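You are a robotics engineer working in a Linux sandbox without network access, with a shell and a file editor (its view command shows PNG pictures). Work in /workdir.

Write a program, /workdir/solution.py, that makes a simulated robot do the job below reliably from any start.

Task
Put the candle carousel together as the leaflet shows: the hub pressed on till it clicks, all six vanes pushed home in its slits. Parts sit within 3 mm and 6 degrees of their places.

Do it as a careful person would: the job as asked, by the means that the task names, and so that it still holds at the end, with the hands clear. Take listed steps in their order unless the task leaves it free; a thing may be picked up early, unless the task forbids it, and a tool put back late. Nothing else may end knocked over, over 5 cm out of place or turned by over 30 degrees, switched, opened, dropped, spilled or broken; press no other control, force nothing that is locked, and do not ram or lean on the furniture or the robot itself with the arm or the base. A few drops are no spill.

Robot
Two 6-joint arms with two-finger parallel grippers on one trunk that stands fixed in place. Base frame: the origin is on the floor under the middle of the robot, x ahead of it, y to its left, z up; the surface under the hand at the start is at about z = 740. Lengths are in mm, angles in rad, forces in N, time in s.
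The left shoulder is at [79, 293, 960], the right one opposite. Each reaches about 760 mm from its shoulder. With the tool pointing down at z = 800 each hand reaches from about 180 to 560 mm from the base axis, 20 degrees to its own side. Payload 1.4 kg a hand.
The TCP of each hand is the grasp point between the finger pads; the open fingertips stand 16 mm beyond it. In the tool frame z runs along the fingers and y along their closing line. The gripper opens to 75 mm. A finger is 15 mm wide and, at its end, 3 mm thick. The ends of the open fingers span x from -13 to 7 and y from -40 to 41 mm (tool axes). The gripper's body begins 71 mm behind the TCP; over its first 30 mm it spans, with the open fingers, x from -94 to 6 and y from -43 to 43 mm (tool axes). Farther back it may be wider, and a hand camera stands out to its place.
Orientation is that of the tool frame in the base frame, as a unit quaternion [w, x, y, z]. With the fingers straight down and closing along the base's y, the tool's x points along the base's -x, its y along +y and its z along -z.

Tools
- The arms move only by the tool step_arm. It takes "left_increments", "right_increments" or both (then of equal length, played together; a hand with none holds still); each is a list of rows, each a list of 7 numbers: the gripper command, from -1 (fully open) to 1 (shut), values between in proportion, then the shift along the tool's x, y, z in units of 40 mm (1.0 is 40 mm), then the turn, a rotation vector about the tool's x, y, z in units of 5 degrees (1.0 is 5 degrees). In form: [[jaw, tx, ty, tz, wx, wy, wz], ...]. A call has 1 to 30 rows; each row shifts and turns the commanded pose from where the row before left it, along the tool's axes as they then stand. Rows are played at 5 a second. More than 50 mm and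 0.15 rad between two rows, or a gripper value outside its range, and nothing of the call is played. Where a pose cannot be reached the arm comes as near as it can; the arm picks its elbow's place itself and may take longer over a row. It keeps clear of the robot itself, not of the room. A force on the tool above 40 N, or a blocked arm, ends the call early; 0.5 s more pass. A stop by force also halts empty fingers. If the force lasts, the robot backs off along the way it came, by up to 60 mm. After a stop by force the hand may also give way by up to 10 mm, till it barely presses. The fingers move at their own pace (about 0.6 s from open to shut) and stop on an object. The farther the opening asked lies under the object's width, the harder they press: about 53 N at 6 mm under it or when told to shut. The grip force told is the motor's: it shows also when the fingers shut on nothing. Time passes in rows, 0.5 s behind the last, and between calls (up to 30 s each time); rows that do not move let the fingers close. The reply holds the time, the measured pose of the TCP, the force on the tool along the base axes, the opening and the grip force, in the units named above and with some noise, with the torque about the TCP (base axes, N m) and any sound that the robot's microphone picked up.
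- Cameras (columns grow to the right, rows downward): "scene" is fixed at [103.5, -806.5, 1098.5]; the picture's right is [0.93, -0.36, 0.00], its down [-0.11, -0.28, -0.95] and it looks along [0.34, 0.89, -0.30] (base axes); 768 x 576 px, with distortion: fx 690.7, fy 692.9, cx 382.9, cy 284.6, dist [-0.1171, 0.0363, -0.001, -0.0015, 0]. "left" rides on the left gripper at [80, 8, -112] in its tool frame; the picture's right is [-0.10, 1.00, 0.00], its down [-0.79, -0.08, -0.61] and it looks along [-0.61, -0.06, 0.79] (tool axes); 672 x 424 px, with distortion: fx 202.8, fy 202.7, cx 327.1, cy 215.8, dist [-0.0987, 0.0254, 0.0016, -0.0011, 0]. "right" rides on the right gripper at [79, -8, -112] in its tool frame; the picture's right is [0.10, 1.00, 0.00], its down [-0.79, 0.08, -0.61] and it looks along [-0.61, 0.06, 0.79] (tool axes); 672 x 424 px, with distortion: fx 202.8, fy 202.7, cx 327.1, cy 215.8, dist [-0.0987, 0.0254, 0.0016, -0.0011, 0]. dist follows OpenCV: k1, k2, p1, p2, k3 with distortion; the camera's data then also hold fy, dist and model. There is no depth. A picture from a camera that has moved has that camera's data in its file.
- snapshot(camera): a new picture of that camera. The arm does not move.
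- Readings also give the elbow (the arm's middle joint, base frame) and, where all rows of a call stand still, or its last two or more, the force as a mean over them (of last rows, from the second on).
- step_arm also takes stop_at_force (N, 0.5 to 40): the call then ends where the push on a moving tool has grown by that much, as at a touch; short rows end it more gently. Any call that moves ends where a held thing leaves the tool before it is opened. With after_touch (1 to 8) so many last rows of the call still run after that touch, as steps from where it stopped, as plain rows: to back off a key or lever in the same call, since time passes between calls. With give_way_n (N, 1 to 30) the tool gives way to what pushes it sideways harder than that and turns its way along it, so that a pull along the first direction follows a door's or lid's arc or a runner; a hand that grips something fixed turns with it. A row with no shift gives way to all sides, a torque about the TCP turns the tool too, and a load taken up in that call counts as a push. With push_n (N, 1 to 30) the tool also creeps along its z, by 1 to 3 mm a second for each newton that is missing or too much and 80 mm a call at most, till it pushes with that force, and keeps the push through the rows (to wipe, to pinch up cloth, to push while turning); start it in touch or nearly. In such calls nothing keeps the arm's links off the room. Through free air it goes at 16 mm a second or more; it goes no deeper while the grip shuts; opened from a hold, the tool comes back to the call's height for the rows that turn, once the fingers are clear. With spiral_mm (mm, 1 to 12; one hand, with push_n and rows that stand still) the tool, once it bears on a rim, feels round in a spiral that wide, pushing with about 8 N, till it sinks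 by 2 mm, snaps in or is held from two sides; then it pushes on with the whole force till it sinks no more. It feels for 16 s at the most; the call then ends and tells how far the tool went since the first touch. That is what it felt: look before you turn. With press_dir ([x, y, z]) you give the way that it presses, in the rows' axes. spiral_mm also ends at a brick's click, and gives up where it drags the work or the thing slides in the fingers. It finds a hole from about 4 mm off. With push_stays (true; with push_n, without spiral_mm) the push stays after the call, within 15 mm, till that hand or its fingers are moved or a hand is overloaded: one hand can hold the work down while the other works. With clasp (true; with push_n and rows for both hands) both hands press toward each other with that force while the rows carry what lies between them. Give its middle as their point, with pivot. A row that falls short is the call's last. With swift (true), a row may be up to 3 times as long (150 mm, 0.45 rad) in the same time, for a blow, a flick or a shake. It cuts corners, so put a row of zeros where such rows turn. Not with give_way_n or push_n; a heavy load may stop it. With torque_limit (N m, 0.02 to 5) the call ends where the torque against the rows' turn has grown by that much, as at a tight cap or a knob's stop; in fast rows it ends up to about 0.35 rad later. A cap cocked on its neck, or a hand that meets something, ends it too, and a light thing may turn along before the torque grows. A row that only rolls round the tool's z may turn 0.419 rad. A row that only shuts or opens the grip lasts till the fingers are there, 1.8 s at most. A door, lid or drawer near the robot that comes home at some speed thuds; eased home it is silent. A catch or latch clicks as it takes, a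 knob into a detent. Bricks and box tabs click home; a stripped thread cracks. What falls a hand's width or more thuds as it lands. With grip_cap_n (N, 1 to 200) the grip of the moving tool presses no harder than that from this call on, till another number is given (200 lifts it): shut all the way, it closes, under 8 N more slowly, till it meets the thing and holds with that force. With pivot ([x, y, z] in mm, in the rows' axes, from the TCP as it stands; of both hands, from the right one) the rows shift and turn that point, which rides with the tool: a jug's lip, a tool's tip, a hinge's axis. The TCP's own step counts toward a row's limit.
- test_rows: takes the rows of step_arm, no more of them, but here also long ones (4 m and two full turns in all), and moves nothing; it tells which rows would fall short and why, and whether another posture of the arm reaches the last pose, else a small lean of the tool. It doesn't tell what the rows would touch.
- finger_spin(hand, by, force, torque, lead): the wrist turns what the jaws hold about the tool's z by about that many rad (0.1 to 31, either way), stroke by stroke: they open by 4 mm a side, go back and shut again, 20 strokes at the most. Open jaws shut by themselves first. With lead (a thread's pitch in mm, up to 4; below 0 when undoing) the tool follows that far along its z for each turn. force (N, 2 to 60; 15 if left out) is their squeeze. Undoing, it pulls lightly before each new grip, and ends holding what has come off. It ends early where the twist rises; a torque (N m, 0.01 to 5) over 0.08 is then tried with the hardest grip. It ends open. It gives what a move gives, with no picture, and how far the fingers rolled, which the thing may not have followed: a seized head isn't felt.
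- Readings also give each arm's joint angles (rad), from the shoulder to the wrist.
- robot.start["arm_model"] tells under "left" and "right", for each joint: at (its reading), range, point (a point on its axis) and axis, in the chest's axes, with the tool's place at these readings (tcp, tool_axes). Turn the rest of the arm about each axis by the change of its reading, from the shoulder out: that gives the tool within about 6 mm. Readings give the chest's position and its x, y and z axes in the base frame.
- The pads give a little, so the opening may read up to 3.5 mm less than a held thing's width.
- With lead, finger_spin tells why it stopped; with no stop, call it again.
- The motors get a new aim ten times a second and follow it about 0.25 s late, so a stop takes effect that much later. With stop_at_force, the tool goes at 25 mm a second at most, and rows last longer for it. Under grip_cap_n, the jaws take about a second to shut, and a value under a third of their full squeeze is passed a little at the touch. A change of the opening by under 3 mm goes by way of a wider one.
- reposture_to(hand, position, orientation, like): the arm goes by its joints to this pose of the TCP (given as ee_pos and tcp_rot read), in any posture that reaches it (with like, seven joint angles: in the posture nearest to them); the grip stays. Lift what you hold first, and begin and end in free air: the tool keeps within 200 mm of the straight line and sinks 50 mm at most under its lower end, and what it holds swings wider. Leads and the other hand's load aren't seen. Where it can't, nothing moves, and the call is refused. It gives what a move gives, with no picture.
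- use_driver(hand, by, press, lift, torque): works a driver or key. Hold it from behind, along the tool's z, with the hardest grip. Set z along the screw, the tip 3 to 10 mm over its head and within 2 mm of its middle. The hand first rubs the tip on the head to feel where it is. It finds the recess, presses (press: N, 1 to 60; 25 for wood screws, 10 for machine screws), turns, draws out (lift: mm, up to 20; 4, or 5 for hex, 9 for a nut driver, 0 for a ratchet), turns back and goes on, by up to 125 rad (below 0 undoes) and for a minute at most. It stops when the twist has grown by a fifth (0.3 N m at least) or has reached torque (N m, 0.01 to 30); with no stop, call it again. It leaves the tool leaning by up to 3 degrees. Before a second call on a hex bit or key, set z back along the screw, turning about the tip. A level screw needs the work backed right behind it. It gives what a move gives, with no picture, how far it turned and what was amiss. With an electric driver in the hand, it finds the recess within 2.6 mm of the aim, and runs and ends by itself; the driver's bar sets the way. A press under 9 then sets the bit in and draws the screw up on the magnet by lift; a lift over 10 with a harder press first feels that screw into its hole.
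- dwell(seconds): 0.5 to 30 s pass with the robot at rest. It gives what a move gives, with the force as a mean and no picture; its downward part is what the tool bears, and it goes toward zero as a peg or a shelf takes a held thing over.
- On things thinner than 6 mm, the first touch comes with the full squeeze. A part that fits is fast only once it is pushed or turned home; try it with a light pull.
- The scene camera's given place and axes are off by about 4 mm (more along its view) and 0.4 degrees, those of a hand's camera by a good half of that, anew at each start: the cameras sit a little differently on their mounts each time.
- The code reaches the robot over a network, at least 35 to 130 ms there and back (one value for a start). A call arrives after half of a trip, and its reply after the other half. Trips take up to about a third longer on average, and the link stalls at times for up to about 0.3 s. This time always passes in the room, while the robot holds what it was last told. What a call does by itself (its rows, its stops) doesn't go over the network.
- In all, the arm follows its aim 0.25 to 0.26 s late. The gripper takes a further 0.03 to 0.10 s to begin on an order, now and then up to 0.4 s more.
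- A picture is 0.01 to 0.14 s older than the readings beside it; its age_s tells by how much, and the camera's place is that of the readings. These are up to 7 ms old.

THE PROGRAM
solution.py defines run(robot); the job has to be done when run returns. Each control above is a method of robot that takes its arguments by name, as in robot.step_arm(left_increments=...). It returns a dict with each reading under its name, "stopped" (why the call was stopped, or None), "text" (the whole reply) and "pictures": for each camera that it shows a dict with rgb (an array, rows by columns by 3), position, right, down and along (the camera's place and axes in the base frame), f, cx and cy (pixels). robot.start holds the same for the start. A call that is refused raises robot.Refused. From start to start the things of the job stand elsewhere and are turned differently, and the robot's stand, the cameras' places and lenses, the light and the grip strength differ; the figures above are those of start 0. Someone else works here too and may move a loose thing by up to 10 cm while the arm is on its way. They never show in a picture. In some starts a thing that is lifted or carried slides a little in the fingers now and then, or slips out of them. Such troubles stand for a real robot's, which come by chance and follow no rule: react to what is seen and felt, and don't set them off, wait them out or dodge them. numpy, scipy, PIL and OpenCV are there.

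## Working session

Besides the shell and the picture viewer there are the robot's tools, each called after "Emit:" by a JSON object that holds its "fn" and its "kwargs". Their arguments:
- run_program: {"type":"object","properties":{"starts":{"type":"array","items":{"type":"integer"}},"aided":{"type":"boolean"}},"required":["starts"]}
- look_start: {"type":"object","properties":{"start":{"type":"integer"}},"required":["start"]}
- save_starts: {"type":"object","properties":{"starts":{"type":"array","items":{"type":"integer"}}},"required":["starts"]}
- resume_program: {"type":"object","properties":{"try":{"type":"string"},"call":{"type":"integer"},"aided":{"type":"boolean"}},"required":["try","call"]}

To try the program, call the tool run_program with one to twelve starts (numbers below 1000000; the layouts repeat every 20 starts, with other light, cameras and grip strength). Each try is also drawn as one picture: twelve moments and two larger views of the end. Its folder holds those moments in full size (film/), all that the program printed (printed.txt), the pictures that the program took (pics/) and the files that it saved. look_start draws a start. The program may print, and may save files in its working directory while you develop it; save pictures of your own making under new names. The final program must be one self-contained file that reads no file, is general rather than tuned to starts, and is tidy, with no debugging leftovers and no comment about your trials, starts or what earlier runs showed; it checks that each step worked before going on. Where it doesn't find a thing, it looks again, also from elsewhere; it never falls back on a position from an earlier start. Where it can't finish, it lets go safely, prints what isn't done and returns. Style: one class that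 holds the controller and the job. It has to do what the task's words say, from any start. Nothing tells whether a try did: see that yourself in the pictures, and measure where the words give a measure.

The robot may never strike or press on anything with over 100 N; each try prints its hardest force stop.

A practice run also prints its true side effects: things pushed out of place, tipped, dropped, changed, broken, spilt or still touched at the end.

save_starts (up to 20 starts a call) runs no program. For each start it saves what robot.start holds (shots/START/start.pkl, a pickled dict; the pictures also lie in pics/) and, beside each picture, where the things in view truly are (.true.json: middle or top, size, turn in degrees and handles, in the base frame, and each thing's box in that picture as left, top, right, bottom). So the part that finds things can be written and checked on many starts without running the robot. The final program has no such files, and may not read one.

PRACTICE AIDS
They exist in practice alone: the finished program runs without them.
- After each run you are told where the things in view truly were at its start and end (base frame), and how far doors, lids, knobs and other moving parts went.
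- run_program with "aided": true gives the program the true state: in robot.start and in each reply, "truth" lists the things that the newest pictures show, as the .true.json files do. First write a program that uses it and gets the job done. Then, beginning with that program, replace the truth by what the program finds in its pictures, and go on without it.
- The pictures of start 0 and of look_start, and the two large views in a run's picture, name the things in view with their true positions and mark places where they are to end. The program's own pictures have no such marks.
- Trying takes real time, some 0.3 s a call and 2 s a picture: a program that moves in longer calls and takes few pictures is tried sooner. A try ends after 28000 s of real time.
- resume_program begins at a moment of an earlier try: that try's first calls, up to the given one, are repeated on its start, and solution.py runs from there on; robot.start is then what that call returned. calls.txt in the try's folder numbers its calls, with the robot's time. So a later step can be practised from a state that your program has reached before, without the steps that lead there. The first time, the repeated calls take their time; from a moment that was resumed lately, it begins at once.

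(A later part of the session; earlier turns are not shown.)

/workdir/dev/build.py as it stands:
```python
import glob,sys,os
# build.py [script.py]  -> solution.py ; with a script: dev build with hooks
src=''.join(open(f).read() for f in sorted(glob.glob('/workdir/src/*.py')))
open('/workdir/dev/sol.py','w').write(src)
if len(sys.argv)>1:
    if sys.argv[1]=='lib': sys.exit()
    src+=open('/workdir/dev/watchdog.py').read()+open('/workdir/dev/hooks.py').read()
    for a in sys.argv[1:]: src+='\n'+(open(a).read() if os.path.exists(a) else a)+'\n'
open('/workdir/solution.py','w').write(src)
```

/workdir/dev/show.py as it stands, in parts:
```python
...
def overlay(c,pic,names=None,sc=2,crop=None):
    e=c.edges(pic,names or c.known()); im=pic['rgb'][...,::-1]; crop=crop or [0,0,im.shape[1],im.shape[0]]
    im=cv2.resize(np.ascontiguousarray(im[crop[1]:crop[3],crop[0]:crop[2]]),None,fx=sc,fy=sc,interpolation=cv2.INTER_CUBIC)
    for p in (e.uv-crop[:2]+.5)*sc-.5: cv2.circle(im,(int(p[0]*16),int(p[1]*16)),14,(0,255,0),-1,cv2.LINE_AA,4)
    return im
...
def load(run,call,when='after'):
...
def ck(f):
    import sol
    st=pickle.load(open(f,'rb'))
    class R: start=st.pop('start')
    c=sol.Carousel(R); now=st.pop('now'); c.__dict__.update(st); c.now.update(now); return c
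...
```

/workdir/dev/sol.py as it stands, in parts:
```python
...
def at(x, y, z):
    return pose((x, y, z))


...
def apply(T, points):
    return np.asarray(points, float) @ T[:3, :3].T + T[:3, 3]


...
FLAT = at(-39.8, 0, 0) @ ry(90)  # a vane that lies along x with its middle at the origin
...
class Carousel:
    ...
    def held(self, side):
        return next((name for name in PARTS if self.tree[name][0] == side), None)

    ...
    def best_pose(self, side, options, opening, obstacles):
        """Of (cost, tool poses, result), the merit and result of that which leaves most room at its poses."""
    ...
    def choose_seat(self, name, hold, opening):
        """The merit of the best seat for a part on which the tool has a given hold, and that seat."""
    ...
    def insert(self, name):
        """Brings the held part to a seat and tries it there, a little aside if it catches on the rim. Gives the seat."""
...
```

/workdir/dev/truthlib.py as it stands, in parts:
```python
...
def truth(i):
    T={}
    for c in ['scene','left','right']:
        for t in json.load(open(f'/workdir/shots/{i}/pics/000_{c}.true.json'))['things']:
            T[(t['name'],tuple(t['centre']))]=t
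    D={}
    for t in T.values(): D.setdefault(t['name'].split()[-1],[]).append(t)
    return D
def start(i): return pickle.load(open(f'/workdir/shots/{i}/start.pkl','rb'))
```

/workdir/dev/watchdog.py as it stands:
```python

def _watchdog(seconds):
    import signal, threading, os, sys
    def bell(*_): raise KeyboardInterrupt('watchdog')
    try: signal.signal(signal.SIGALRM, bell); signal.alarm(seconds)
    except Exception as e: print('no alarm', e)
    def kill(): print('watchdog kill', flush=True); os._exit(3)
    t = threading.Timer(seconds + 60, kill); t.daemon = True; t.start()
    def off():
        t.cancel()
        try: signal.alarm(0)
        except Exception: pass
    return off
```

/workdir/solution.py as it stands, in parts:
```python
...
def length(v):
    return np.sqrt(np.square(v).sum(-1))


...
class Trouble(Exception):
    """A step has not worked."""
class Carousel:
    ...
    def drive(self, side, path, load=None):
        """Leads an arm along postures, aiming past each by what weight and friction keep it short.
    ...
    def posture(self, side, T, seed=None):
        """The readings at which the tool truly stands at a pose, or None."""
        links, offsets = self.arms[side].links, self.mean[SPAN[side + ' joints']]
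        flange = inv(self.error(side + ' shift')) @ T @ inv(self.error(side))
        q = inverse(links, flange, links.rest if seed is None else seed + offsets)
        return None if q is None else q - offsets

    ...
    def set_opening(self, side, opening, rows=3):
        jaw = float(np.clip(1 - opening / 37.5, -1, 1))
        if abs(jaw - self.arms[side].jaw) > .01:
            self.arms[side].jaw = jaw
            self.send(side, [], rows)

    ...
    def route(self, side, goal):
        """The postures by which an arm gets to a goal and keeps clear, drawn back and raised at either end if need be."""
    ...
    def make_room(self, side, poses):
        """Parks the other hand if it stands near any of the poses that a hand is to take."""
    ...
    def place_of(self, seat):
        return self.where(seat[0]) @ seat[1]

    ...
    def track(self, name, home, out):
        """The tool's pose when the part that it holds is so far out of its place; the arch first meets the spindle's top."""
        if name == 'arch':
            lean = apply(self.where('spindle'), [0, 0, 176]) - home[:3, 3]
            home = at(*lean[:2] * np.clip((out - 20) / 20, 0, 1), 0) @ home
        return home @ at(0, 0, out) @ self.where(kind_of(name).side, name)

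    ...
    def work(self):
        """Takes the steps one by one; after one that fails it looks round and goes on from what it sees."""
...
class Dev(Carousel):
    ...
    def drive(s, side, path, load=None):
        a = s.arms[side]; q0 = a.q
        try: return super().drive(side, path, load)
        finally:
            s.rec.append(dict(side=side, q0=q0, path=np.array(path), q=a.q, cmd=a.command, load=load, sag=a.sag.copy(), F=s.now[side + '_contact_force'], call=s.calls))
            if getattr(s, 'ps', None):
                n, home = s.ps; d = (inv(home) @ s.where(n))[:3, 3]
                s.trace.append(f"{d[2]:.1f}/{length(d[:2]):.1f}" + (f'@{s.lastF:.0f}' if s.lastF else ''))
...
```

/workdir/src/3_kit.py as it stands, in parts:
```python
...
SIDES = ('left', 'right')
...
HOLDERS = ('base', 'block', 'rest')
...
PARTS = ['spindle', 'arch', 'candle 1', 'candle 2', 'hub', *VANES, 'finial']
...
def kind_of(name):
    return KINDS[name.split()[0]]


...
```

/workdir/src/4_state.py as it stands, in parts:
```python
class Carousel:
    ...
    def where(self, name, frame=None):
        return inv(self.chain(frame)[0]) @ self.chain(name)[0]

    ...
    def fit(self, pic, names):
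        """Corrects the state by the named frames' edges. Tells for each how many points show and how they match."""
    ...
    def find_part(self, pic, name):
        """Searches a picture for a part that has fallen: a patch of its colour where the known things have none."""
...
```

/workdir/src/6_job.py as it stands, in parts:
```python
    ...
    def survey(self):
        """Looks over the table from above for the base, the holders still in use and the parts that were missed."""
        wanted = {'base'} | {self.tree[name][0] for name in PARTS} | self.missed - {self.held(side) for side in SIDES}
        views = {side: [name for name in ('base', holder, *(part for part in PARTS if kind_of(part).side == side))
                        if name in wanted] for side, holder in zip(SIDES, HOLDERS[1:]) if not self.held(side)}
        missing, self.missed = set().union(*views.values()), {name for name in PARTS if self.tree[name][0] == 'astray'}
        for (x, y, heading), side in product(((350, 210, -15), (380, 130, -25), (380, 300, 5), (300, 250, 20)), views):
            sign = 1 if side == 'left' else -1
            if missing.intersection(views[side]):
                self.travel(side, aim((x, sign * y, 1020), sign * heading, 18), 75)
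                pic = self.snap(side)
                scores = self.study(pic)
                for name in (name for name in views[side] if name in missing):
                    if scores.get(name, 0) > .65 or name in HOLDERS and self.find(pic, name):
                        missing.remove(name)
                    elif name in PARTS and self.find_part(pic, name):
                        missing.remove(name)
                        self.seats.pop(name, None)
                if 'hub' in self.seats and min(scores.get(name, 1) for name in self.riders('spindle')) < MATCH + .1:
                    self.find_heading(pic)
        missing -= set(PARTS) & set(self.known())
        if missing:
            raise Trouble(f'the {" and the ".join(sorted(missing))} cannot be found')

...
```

```bash
cd /workdir; export OMP_NUM_THREADS=1; python3 dev/build.py lib; cat > /tmp/g1.py <<'E'
import sys,time; sys.path.insert(0,'/workdir/dev')
from show import *; from sol import *
np.set_printoptions(precision=1,suppress=True,linewidth=190)
import glob
for run in sys.argv[1:]:
  for f in sorted(glob.glob(f'/workdir/runs/{run}/ck_*pickvane*')):
    c=ck(f); c.missed=set()
    for a in c.arms.values(): a.stopped_at=0
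    name='vane '+f[-5]; kind=kind_of(name); part=c.where(name)
    obstacles=c.obstacles('right',name,'left','left arm'); out=[]
    for hold,width,cost in kind.holds:
        G=hold
        m,g=c.best_pose('right',[(cost,[part@G,part@G@at(0,0,-50),at(0,0,30)@part@G],G)],width+20,obstacles)
        if m>-3:
            out.append((m,cost,width,G))
    out.sort(key=lambda o:-o[0]); s=''
    for m,cost,width,G in out[:5]:
        W=part@G
        s+=f' [{m:.2f} c{cost:.2f} w{width} z{(FLAT@G)[2,3]:.0f} l{np.degrees(np.arccos(-W[2,2])):.0f} s{c.choose_seat(name,G,width+12)[0]:.2f}]'
    print(run,name,s,flush=True)
E
timeout 500 python3 /tmp/g1.py 017_start112 017_start114
```

```text
017_start112 vane 1  [-1.16 c0.17 w32 z5 l8 s0.93] [-1.30 c0.38 w32 z5 l0 s0.86] [-1.41 c0.00 w32 z5 l15 s0.93] [-1.82 c0.78 w32 z5 l6 s0.85] [-2.68 c1.88 w24.5 z5 l8 s0.01]
017_start112 vane 2  [-0.98 c0.17 w32 z5 l8 s0.91] [-1.05 c0.00 w32 z5 l15 s0.95] [-1.16 c0.38 w32 z5 l0 s0.58] [-1.61 c0.17 w32 z5 l22 s0.95] [-1.62 c0.62 w32 z5 l10 s-inf]
017_start112 vane 3  [-0.87 c0.00 w32 z5 l15 s0.91] [-0.97 c0.17 w32 z5 l8 s0.59] [-1.23 c0.38 w32 z5 l0 s0.26] [-1.26 c0.17 w32 z5 l22 s0.95] [-1.70 c0.62 w32 z5 l10 s-inf]
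017_start112 vane 4  [-2.24 c0.62 w32 z5 l10 s-inf]
017_start114 vane 1  [-0.86 c0.00 w32 z5 l15 s0.93] [-0.97 c0.17 w32 z5 l8 s0.93] [-1.08 c0.17 w32 z5 l22 s0.93] [-1.19 c0.38 w32 z5 l0 s0.83] [-1.66 c0.62 w32 z5 l10 s0.11]
017_start114 vane 2  [-0.85 c0.00 w32 z5 l15 s0.95] [-0.95 c0.17 w32 z5 l8 s0.95] [-1.06 c0.17 w32 z5 l22 s0.95] [-1.07 c0.38 w32 z5 l0 s0.88] [-1.54 c0.62 w32 z5 l10 s-inf]
017_start114 vane 3  [-0.94 c0.00 w32 z5 l15 s0.95] [-1.06 c0.17 w32 z5 l22 s0.95] [-1.57 c0.17 w32 z5 l8 s0.72] [-1.78 c0.78 w32 z5 l6 s0.51] [-2.62 c1.67 w32 z10 l15 s0.95]
017_start114 vane 4  [-0.86 c0.00 w32 z5 l15 s0.93] [-0.96 c0.17 w32 z5 l8 s0.63] [-1.12 c0.17 w32 z5 l22 s0.95] [-1.13 c0.38 w32 z5 l0 s0.29] [-1.59 c0.62 w32 z5 l10 s-inf]
017_start114 vane 5  [-0.88 c0.00 w32 z5 l15 s0.95] [-0.99 c0.17 w32 z5 l8 s0.95] [-1.10 c0.17 w32 z5 l22 s0.95] [-1.24 c0.38 w32 z5 l0 s0.75] [-1.71 c0.62 w32 z5 l10 s-inf]
017_start114 vane 6  [-1.24 c0.17 w32 z5 l8 s0.95] [-1.30 c0.38 w32 z5 l0 s0.87] [-1.41 c0.00 w32 z5 l15 s0.95] [-1.80 c0.78 w32 z5 l6 s0.86] [-1.85 c0.62 w32 z5 l10 s-inf]
```

```bash
cd /workdir; grep -n "vane 6\|TROUBLE\|RECOVER" runs/017_start115/log.txt | tail -20 | cut -c1-220; grep -n "TROUBLE\|RECOVER" runs/016_start104/log.txt | cut -c1-400 | tail -8;  grep -n "TROUBLE\|RECOVER" runs/016_start101/log.txt | cut -c1-400 | tail -8; grep -n "TROUBLE\|RECOVER" runs/016_start111/log.txt | cut -c1-400 | tail -8
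```

```text
2:[0 t0]   RECOVER 
290:[479 t809] ===== pick vane 6 real 1695
297:[495 t833] ===== place vane 6 real 1725
300:[497 t840]   TROUBLE the right arm was stopped: stopped in row 9 (right hand): the held thing left the tool; the commanded pose is now the measured one
302:[497 t840]   RECOVER 
306:[500 t847] ===== pick vane 6 real 1744
307:[500 t847]   TROUBLE the vane 6 is lost
309:[500 t847]   RECOVER 
312:[502 t849] ===== pick vane 6 real 1749
313:[502 t849]   TROUBLE the vane 6 is lost
315:[502 t849]   RECOVER 
318:[504 t851] ===== pick vane 6 real 1755
319:[504 t851]   TROUBLE the vane 6 is lost
321:[504 t851]   RECOVER 
324:[506 t853] ===== pick vane 6 real 1759
325:[506 t853]   TROUBLE the vane 6 is lost
327:[506 t853]   RECOVER 
330:[508 t855] ===== pick vane 6 real 1764
331:[508 t855]   TROUBLE the vane 6 is lost
333:[508 t855]   RECOVER 
431:[664 t1171]   TROUBLE the right arm was stopped: out of reach
433:[664 t1171]   RECOVER ba[442 80 758]-90/0 sp[443 80 835]127/1 ar[443 80 824]90/1 fi[319 248 773]-96/0 ca[378 80 794]155/0 ca[506 81 794]101/0 va[392 74 920]-175/35r52.2 va[497 85 919]5/36r53.3 va[466 129 768]62/8 va[476 36 919]-55/35r53.6 va[466 128 920]65/36r53.7 va[423 31 919]-115/34r52.4 hu[444 79 923]127/1 le[756 108 873]-96/0 bl[409 294 751]-96/0 re[ 416 -148 750]-100/0
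522:[754 t1324]   TROUBLE the vane 2 is not where it was
524:[754 t1324]   RECOVER ba[442 80 758]-90/0 sp[446 80 835]125/3 ar[445 80 824]90/3 fi[319 248 773]-96/0 ca[378 80 794]155/0 ca[506 81 794]101/0 va[397 76 922]-177/34r53.1 va[503 83 917]3/36r53.2 va[468 130 768]64/7 va[480 35 917]-58/33r53.3 va[474 127 918]63/38r53.7 va[426 32 920]-118/32r52.8 hu[450 79 923]125/3 bl[409 294 751]-96/0 re[ 416 -148 750]-100/0 le[756 108 873]-96/0
533:[765 t1355]   TROUBLE the vane 2 is not where it was
535:[765 t1355]   RECOVER ba[442 80 758]-90/0 sp[446 80 835]125/3 ar[445 80 824]90/3 fi[319 248 773]-96/0 ca[378 80 794]155/0 ca[506 81 794]101/0 va[397 76 922]-177/34r53.1 va[503 83 917]3/36r53.2 va[468 130 768]64/7 va[480 35 917]-58/33r53.3 va[474 127 918]63/38r53.7 va[426 32 920]-118/32r52.8 hu[450 79 923]125/3 bl[409 294 751]-96/0 re[ 416 -148 750]-100/0 le[756 108 873]-96/0
544:[773 t1382]   TROUBLE the vane 2 is not where it was
546:[773 t1382]   RECOVER ba[442 80 758]-90/0 sp[446 80 835]125/3 ar[445 80 824]90/3 fi[319 248 773]-96/0 ca[378 80 794]155/0 ca[506 81 794]101/0 va[397 76 922]-177/34r53.1 va[503 83 917]3/36r53.2 va[468 130 768]64/7 va[480 35 917]-58/33r53.3 va[474 127 918]63/38r53.7 va[426 32 920]-118/32r52.8 hu[450 79 923]125/3 bl[409 294 751]-96/0 re[ 416 -148 750]-100/0 le[756 108 873]-96/0
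612:[825 t1346]   TROUBLE the finial is not where it was
614:[825 t1346]   RECOVER ba[461 32 758]-108/0 sp[464 31 835]124/3 ar[464 31 824]-108/3 fi[583 -25 749]90/90 ca[400 52 794]137/0 ca[522 13 794]-103/0 va[414 29 921]-180/34r54.0 va[525 31 913]-1/37r57.0 va[440 75 921]121/37r53.0 va[496 -15 917]-59/34r53.0 va[494 78 919]61/38r54.6 va[440 -19 918]-121/33r56.4 hu[468 30 923]123/3 bl[387 303 751]-77/0 re[ 421 -246 750]-113/0 le[753 -4 873]-78/0
624:[836 t1372]   TROUBLE the finial is not where it was
626:[836 t1372]   RECOVER ba[461 32 758]-108/0 sp[464 31 835]124/3 ar[464 31 824]-108/3 fi[583 -25 749]90/90 ca[400 52 794]137/0 ca[522 13 794]-103/0 va[414 29 921]-180/34r54.0 va[525 31 913]-1/37r57.0 va[440 75 921]121/37r53.0 va[496 -15 917]-59/34r53.0 va[494 78 919]61/38r54.6 va[440 -19 918]-121/33r56.4 hu[468 30 923]123/3 bl[387 303 751]-77/0 re[ 421 -246 750]-113/0 le[753 -4 873]-78/0
633:[841 t1384]   TROUBLE the finial is not where it was
635:[841 t1384]   RECOVER ba[461 32 758]-108/0 sp[464 31 835]124/3 ar[464 31 824]-108/3 fi[583 -25 749]90/90 ca[400 52 794]137/0 ca[522 13 794]-103/0 va[414 29 921]-180/34r54.0 va[525 31 913]-1/37r57.0 va[440 75 921]121/37r53.0 va[496 -15 917]-59/34r53.0 va[494 78 919]61/38r54.6 va[440 -19 918]-121/33r56.4 hu[468 30 923]123/3 re[ 421 -246 750]-113/0 bl[387 303 751]-77/0 le[753 -4 873]-78/0
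641:[848 t1396]   TROUBLE the finial is not where it was
643:[848 t1396]   RECOVER ba[461 32 758]-108/0 sp[464 31 835]124/3 ar[464 31 824]-108/3 fi[583 -25 749]90/90 ca[400 52 794]137/0 ca[522 13 794]-103/0 va[414 29 921]-180/34r54.0 va[525 31 913]-1/37r57.0 va[440 75 921]121/37r53.0 va[496 -15 917]-59/34r53.0 va[494 78 919]61/38r54.6 va[440 -19 918]-121/33r56.4 hu[468 30 923]123/3 re[ 421 -246 750]-113/0 bl[387 303 751]-77/0 le[753 -4 873]-78/0
550:[786 t1345]   TROUBLE the vane 6 is not where it was
552:[786 t1345]   RECOVER ba[382 47 758]-89/0 sp[382 47 835]123/0 ar[382 47 824]90/0 fi[382 47 946]-162/0 ca[318 46 794]-171/0 ca[446 47 794]77/0 va[329 45 919]-179/35r53.0 va[435 49 919]1/35r53.0 va[354 92 919]121/35r53.0 va[410  2 920]-59/35r53.0 va[407 94 919]61/35r53.2 va[351  3 768]-163/7 hu[382 47 923]124/0 re[ 371 -244 750]-105/0 bl[419 308 751]-124/0 le[746 28 873]-95/0
558:[790 t1366]   TROUBLE the vane 6 is not where it was
560:[790 t1366]   RECOVER ba[382 47 758]-89/0 sp[382 47 835]123/0 ar[382 47 824]90/0 fi[382 47 946]-162/0 ca[318 46 794]-171/0 ca[446 47 794]77/0 va[329 45 919]-179/35r53.0 va[435 49 919]1/35r53.0 va[354 92 919]121/35r53.0 va[410  2 920]-59/35r53.0 va[407 94 919]61/35r53.2 va[351  3 768]-163/7 hu[382 47 923]124/0 re[ 371 -244 750]-105/0 bl[419 308 751]-124/0 le[746 28 873]-95/0
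566:[797 t1390]   TROUBLE the vane 6 is not where it was
568:[797 t1390]   RECOVER ba[382 47 758]-89/0 sp[382 47 835]123/0 ar[382 47 824]90/0 fi[382 47 946]-162/0 ca[318 46 794]-171/0 ca[446 47 794]77/0 va[329 45 919]-179/35r53.0 va[435 49 919]1/35r53.0 va[354 92 919]121/35r53.0 va[410  2 920]-59/35r53.0 va[407 94 919]61/35r53.2 va[351  3 768]-163/7 hu[382 47 923]124/0 re[ 371 -244 750]-105/0 bl[419 308 751]-124/0 le[746 28 873]-95/0
574:[801 t1412]   TROUBLE the vane 6 is not where it was
576:[801 t1412]   RECOVER ba[382 47 758]-89/0 sp[382 47 835]123/0 ar[382 47 824]90/0 fi[382 47 946]-162/0 ca[318 46 794]-171/0 ca[446 47 794]77/0 va[329 45 919]-179/35r53.0 va[435 49 919]1/35r53.0 va[354 92 919]121/35r53.0 va[410  2 920]-59/35r53.0 va[407 94 919]61/35r53.2 va[351  3 768]-163/7 hu[382 47 923]124/0 re[ 371 -244 750]-105/0 bl[419 308 751]-124/0 le[746 28 873]-95/0
```

```bash
cd /workdir; export OMP_NUM_THREADS=1; cat > /tmp/fp.py <<'E'
import sys,time; sys.path.insert(0,'/workdir/dev')
from show import *; from sol import *
import show
np.set_printoptions(precision=1,suppress=True,linewidth=190)
run='/workdir/runs/'+sys.argv[1]; name=sys.argv[2]; ims=[]
calls=[int(f[-8:-4]) for f in sorted(glob.glob(run+'/lk_*.pkl'))]
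for call in [k for k in calls if int(sys.argv[3])<=k<=int(sys.argv[4])]:
    c,pic=load(run,call); t=time.time()
    r=c.find_part(pic,name)
    out=''
    if r:
        T=c.where(name); k=name.split()[0]; ctr=apply(T,[0,0,dict(vane=41.5,finial=19,candle=32,hub=12,arch=74,spindle=88)[k]])
        out=f'{ctr} axis {T[:3,2]*100} score {c.fit(pic,[name])}'
    print(call,pic['camera'],c.where(pic['camera'])[:3,3],r,out,f'{time.time()-t:.0f}s',flush=True)
    ims.append(overlay(c,pic,[name] if r else ['base'],1))
while len(ims)%2: ims.append(0*ims[0])
cv2.imwrite(f'/workdir/v/fp_{sys.argv[1][-3:]}.png',np.vstack([np.hstack(ims[i:i+2]) for i in range(0,len(ims),2)]))
E
(timeout 300 python3 /tmp/fp.py 016_start101 finial 826 842 > /tmp/o1 2>&1 &) ; timeout 300 python3 /tmp/fp.py 016_start111 "vane 6" 787 798; sleep 3; cat /tmp/o1
```

```text
788 left camera [ 244.3  243.9 1102.5] True [353.1  -0.8 762. ] axis [-97.  -24.   -3.9] score {np.str_('vane 6'): (np.int64(28), np.float64(0.8483105815921098))} 8s
790 left camera [ 256.6  163.7 1082.8] True [352.7   0.6 761.8] axis [-96.7 -25.3  -2.7] score {np.str_('vane 6'): (np.int64(35), np.float64(0.9021367403525179))} 7s
795 left camera [ 243.3  243.9 1100.7] True [353.2  -0.7 762. ] axis [-97.1 -23.8  -3.6] score {np.str_('vane 6'): (np.int64(25), np.float64(0.8856421477887754))} 3s
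797 left camera [ 256.3  163.7 1083.4] True [353.5   1.3 761.7] axis [-94.9 -30.5  -7.9] score {np.str_('vane 6'): (np.int64(28), np.float64(0.9067110500959954))} 4s
827 left camera [ 248.4  243.8 1098.6] False  0s
830 left camera [ 348.5  142.  1078. ] False  0s
836 right camera [ 349.3  -80.3 1079.7] True [594.9 -20.7 747.2] axis [-99.9  -3.7   0.8] score {np.str_('finial'): (np.int64(13), np.float64(0.9018686220600522))} 3s
838 left camera [ 250.2  245.7 1097.7] False  0s
841 left camera [ 350.1  147.4 1080.2] False  2s
```

View /workdir/v/fp_101.png

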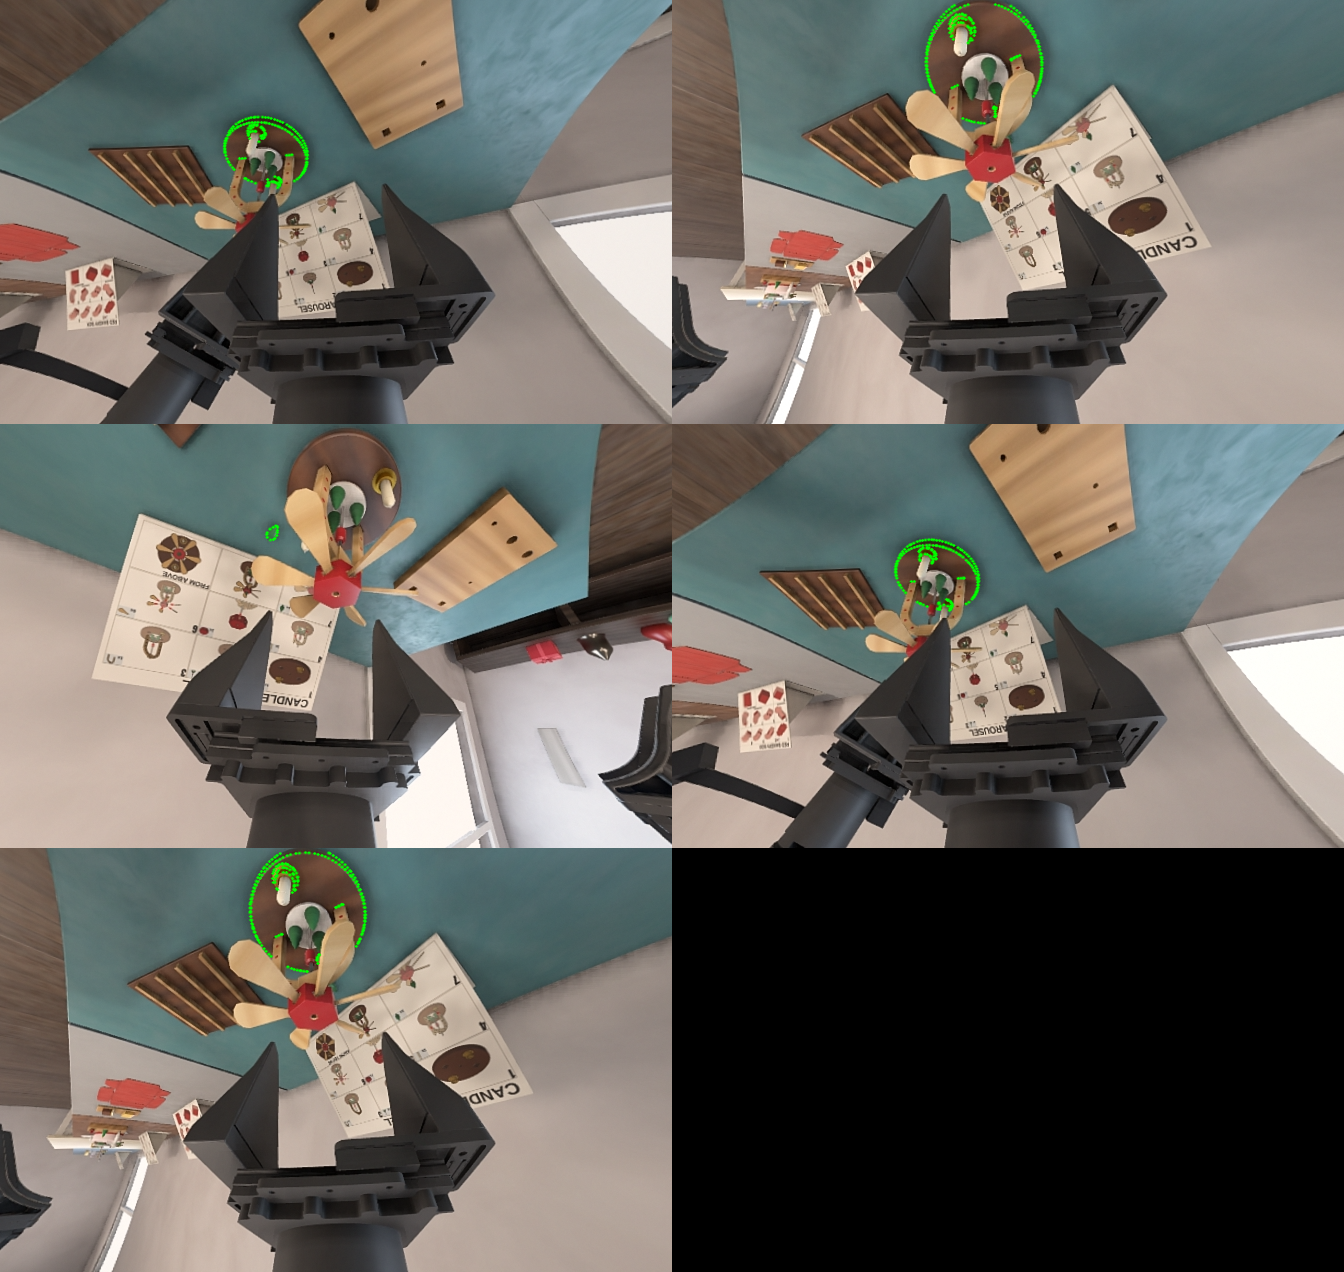

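View /workdir/v/fp_111.png

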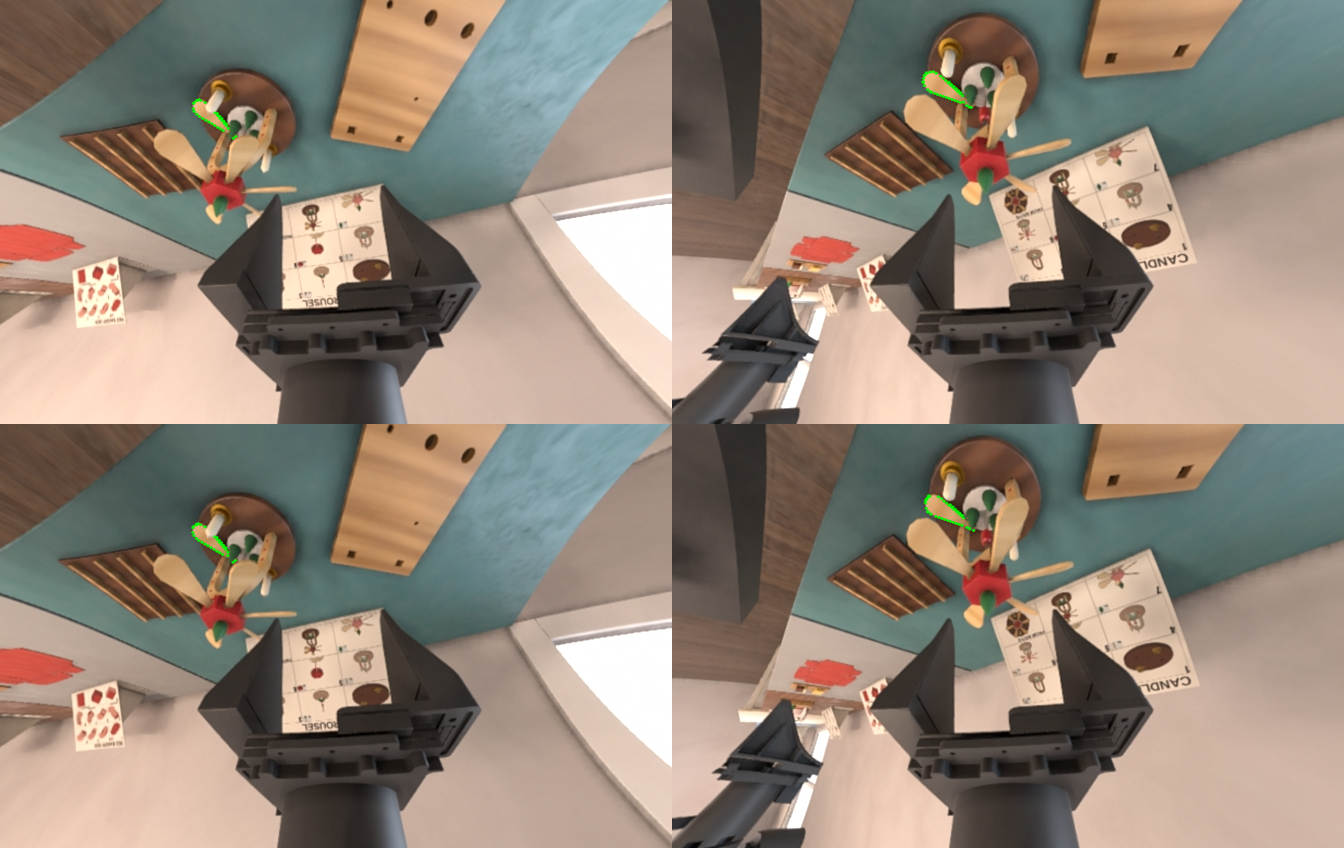

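```bash
cd /workdir; export OMP_NUM_THREADS=1; cat dev/sub.py; python3 - <<'E'
import sys; sys.path.insert(0,'/workdir/dev')
p='/workdir/src/6_job.py'; s=open(p).read()
a="""        views = {side: [name for name in ('base', holder, *(part for part in PARTS if kind_of(part).side == side))
                        if name in wanted] for side, holder in zip(SIDES, HOLDERS[1:]) if not self.held(side)}
"""
b="""        views = {side: [name for name in ('base', holder, *PARTS) if name in wanted]
                 for side, holder in zip(SIDES, HOLDERS[1:]) if not self.held(side)}
"""
assert a in s; open(p,'w').write(s.replace(a,b))
from truthlib import truth
for i in range(20): print(i, truth(i)['base'][0]['centre'], truth(i)['rest'][0]['centre'], truth(i)['rest'][0]['yaw'])
E
```

```text
import glob
def sub(old,new,count=1):
    hits=[f for f in sorted(glob.glob('/workdir/src/*.py'))+['/workdir/dev/hooks.py'] if __import__('os').path.exists(f) and old in open(f).read()]
    assert len(hits)==1,(hits,old[:80])
    s=open(hits[0]).read(); assert count==0 or s.count(old)==count,(s.count(old),old[:80])
    open(hits[0],'w').write(s.replace(old,new))
def method(name,text):
    """replace a whole method (or top-level def) by new text"""
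    import re
    for f in sorted(glob.glob('/workdir/src/*.py')):
        s=open(f).read(); m=re.search(r'^( *)def '+name+r'\(',s,re.M)
        if m:
            ind=len(m.group(1)); e=re.compile(r'^ {0,%d}[^ \n)]'%ind,re.M).search(s,s.index('\n',m.start()))
            end=e.start() if e else len(s)
            open(f,'w').write(s[:m.start()]+(text.strip('\n')+('\n\n' if ind else '\n\n\n') if text.strip() else '')+s[end:]); return
    raise KeyError(name)
0 [414.0, 26.0, 758.0] [406.0, -250.0, 750.0] -101.0
1 [466.0, 33.0, 758.0] [421.0, -246.0, 750.0] -113.0
2 [429.0, 68.0, 758.0] [413.0, -251.0, 750.0] -117.0
3 [449.0, 48.0, 758.0] [460.0, -232.0, 750.0] -104.0
4 [442.0, 80.0, 758.0] [416.0, -148.0, 750.0] -100.0
5 [398.0, 73.0, 758.0] [521.0, -191.0, 750.0] -99.0
6 [426.0, 52.0, 758.0] [437.0, -203.0, 750.0] -97.0
7 [445.0, 57.0, 758.0] [442.0, -216.0, 750.0] -60.0
8 [402.0, 20.0, 758.0] [428.0, -248.0, 750.0] -112.0
9 [391.0, 34.0, 758.0] [462.0, -245.0, 750.0] -97.0
10 [464.0, 46.0, 758.0] [351.0, -223.0, 750.0] -106.0
11 [384.0, 45.0, 758.0] [371.0, -244.0, 750.0] -105.0
12 [435.0, 67.0, 758.0] [436.0, -235.0, 750.0] -61.0
13 [432.0, 20.0, 758.0] [495.0, -252.0, 750.0] -125.0
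14 [435.0, 61.0, 758.0] [508.0, -177.0, 750.0] -80.0
15 [428.0, 36.0, 758.0] [381.0, -224.0, 750.0] -109.0
16 [394.0, 53.0, 758.0] [392.0, -257.0, 750.0] -81.0
17 [430.0, 8.0, 758.0] [524.0, -232.0, 750.0] -83.0
18 [471.0, 61.0, 758.0] [422.0, -226.0, 750.0] -83.0
19 [446.0, 19.0, 758.0] [440.0, -257.0, 750.0] -69.0
```

```bash
cd /workdir; cat > /tmp/drop.py <<'E'
LIMIT = 5400
def script(c):
    plain = c.insert
    def insert(name):
        base = [t['centre'][:2] for t in c.robot.start.get('truth', []) if t['name'].endswith('base')]
        share = next((v for k, v in {(426, 52): .25, (391, 34): .6, (428, 36): 1}.items() if base and length(np.subtract(base[0], k)) < 2), 0)
        if name == 'vane 6' and share and not getattr(c, 'dropped', 0):
            c.dropped = 1
            seat = c.choose_seat(name, c.where('right', name), 44)[1]
            T = c.track(name, c.place_of(seat), 35); c.make_room('right', [T])
            path = c.route('right', c.posture('right', T))
            c.drive('right', path[:max(1, int(len(path) * share))])
            c.set_opening('right', 50); c.set_opening('right', 0, 5)
            raise Trouble('test drop')
        return plain(name)
    c.insert = insert
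    c.work()
E
python3 dev/build.py /tmp/drop.py; python3 -c "
import ast;ast.parse(open('/workdir/solution.py').read())"; cp -r src /tmp/src_018
```

```text
(no output)
```

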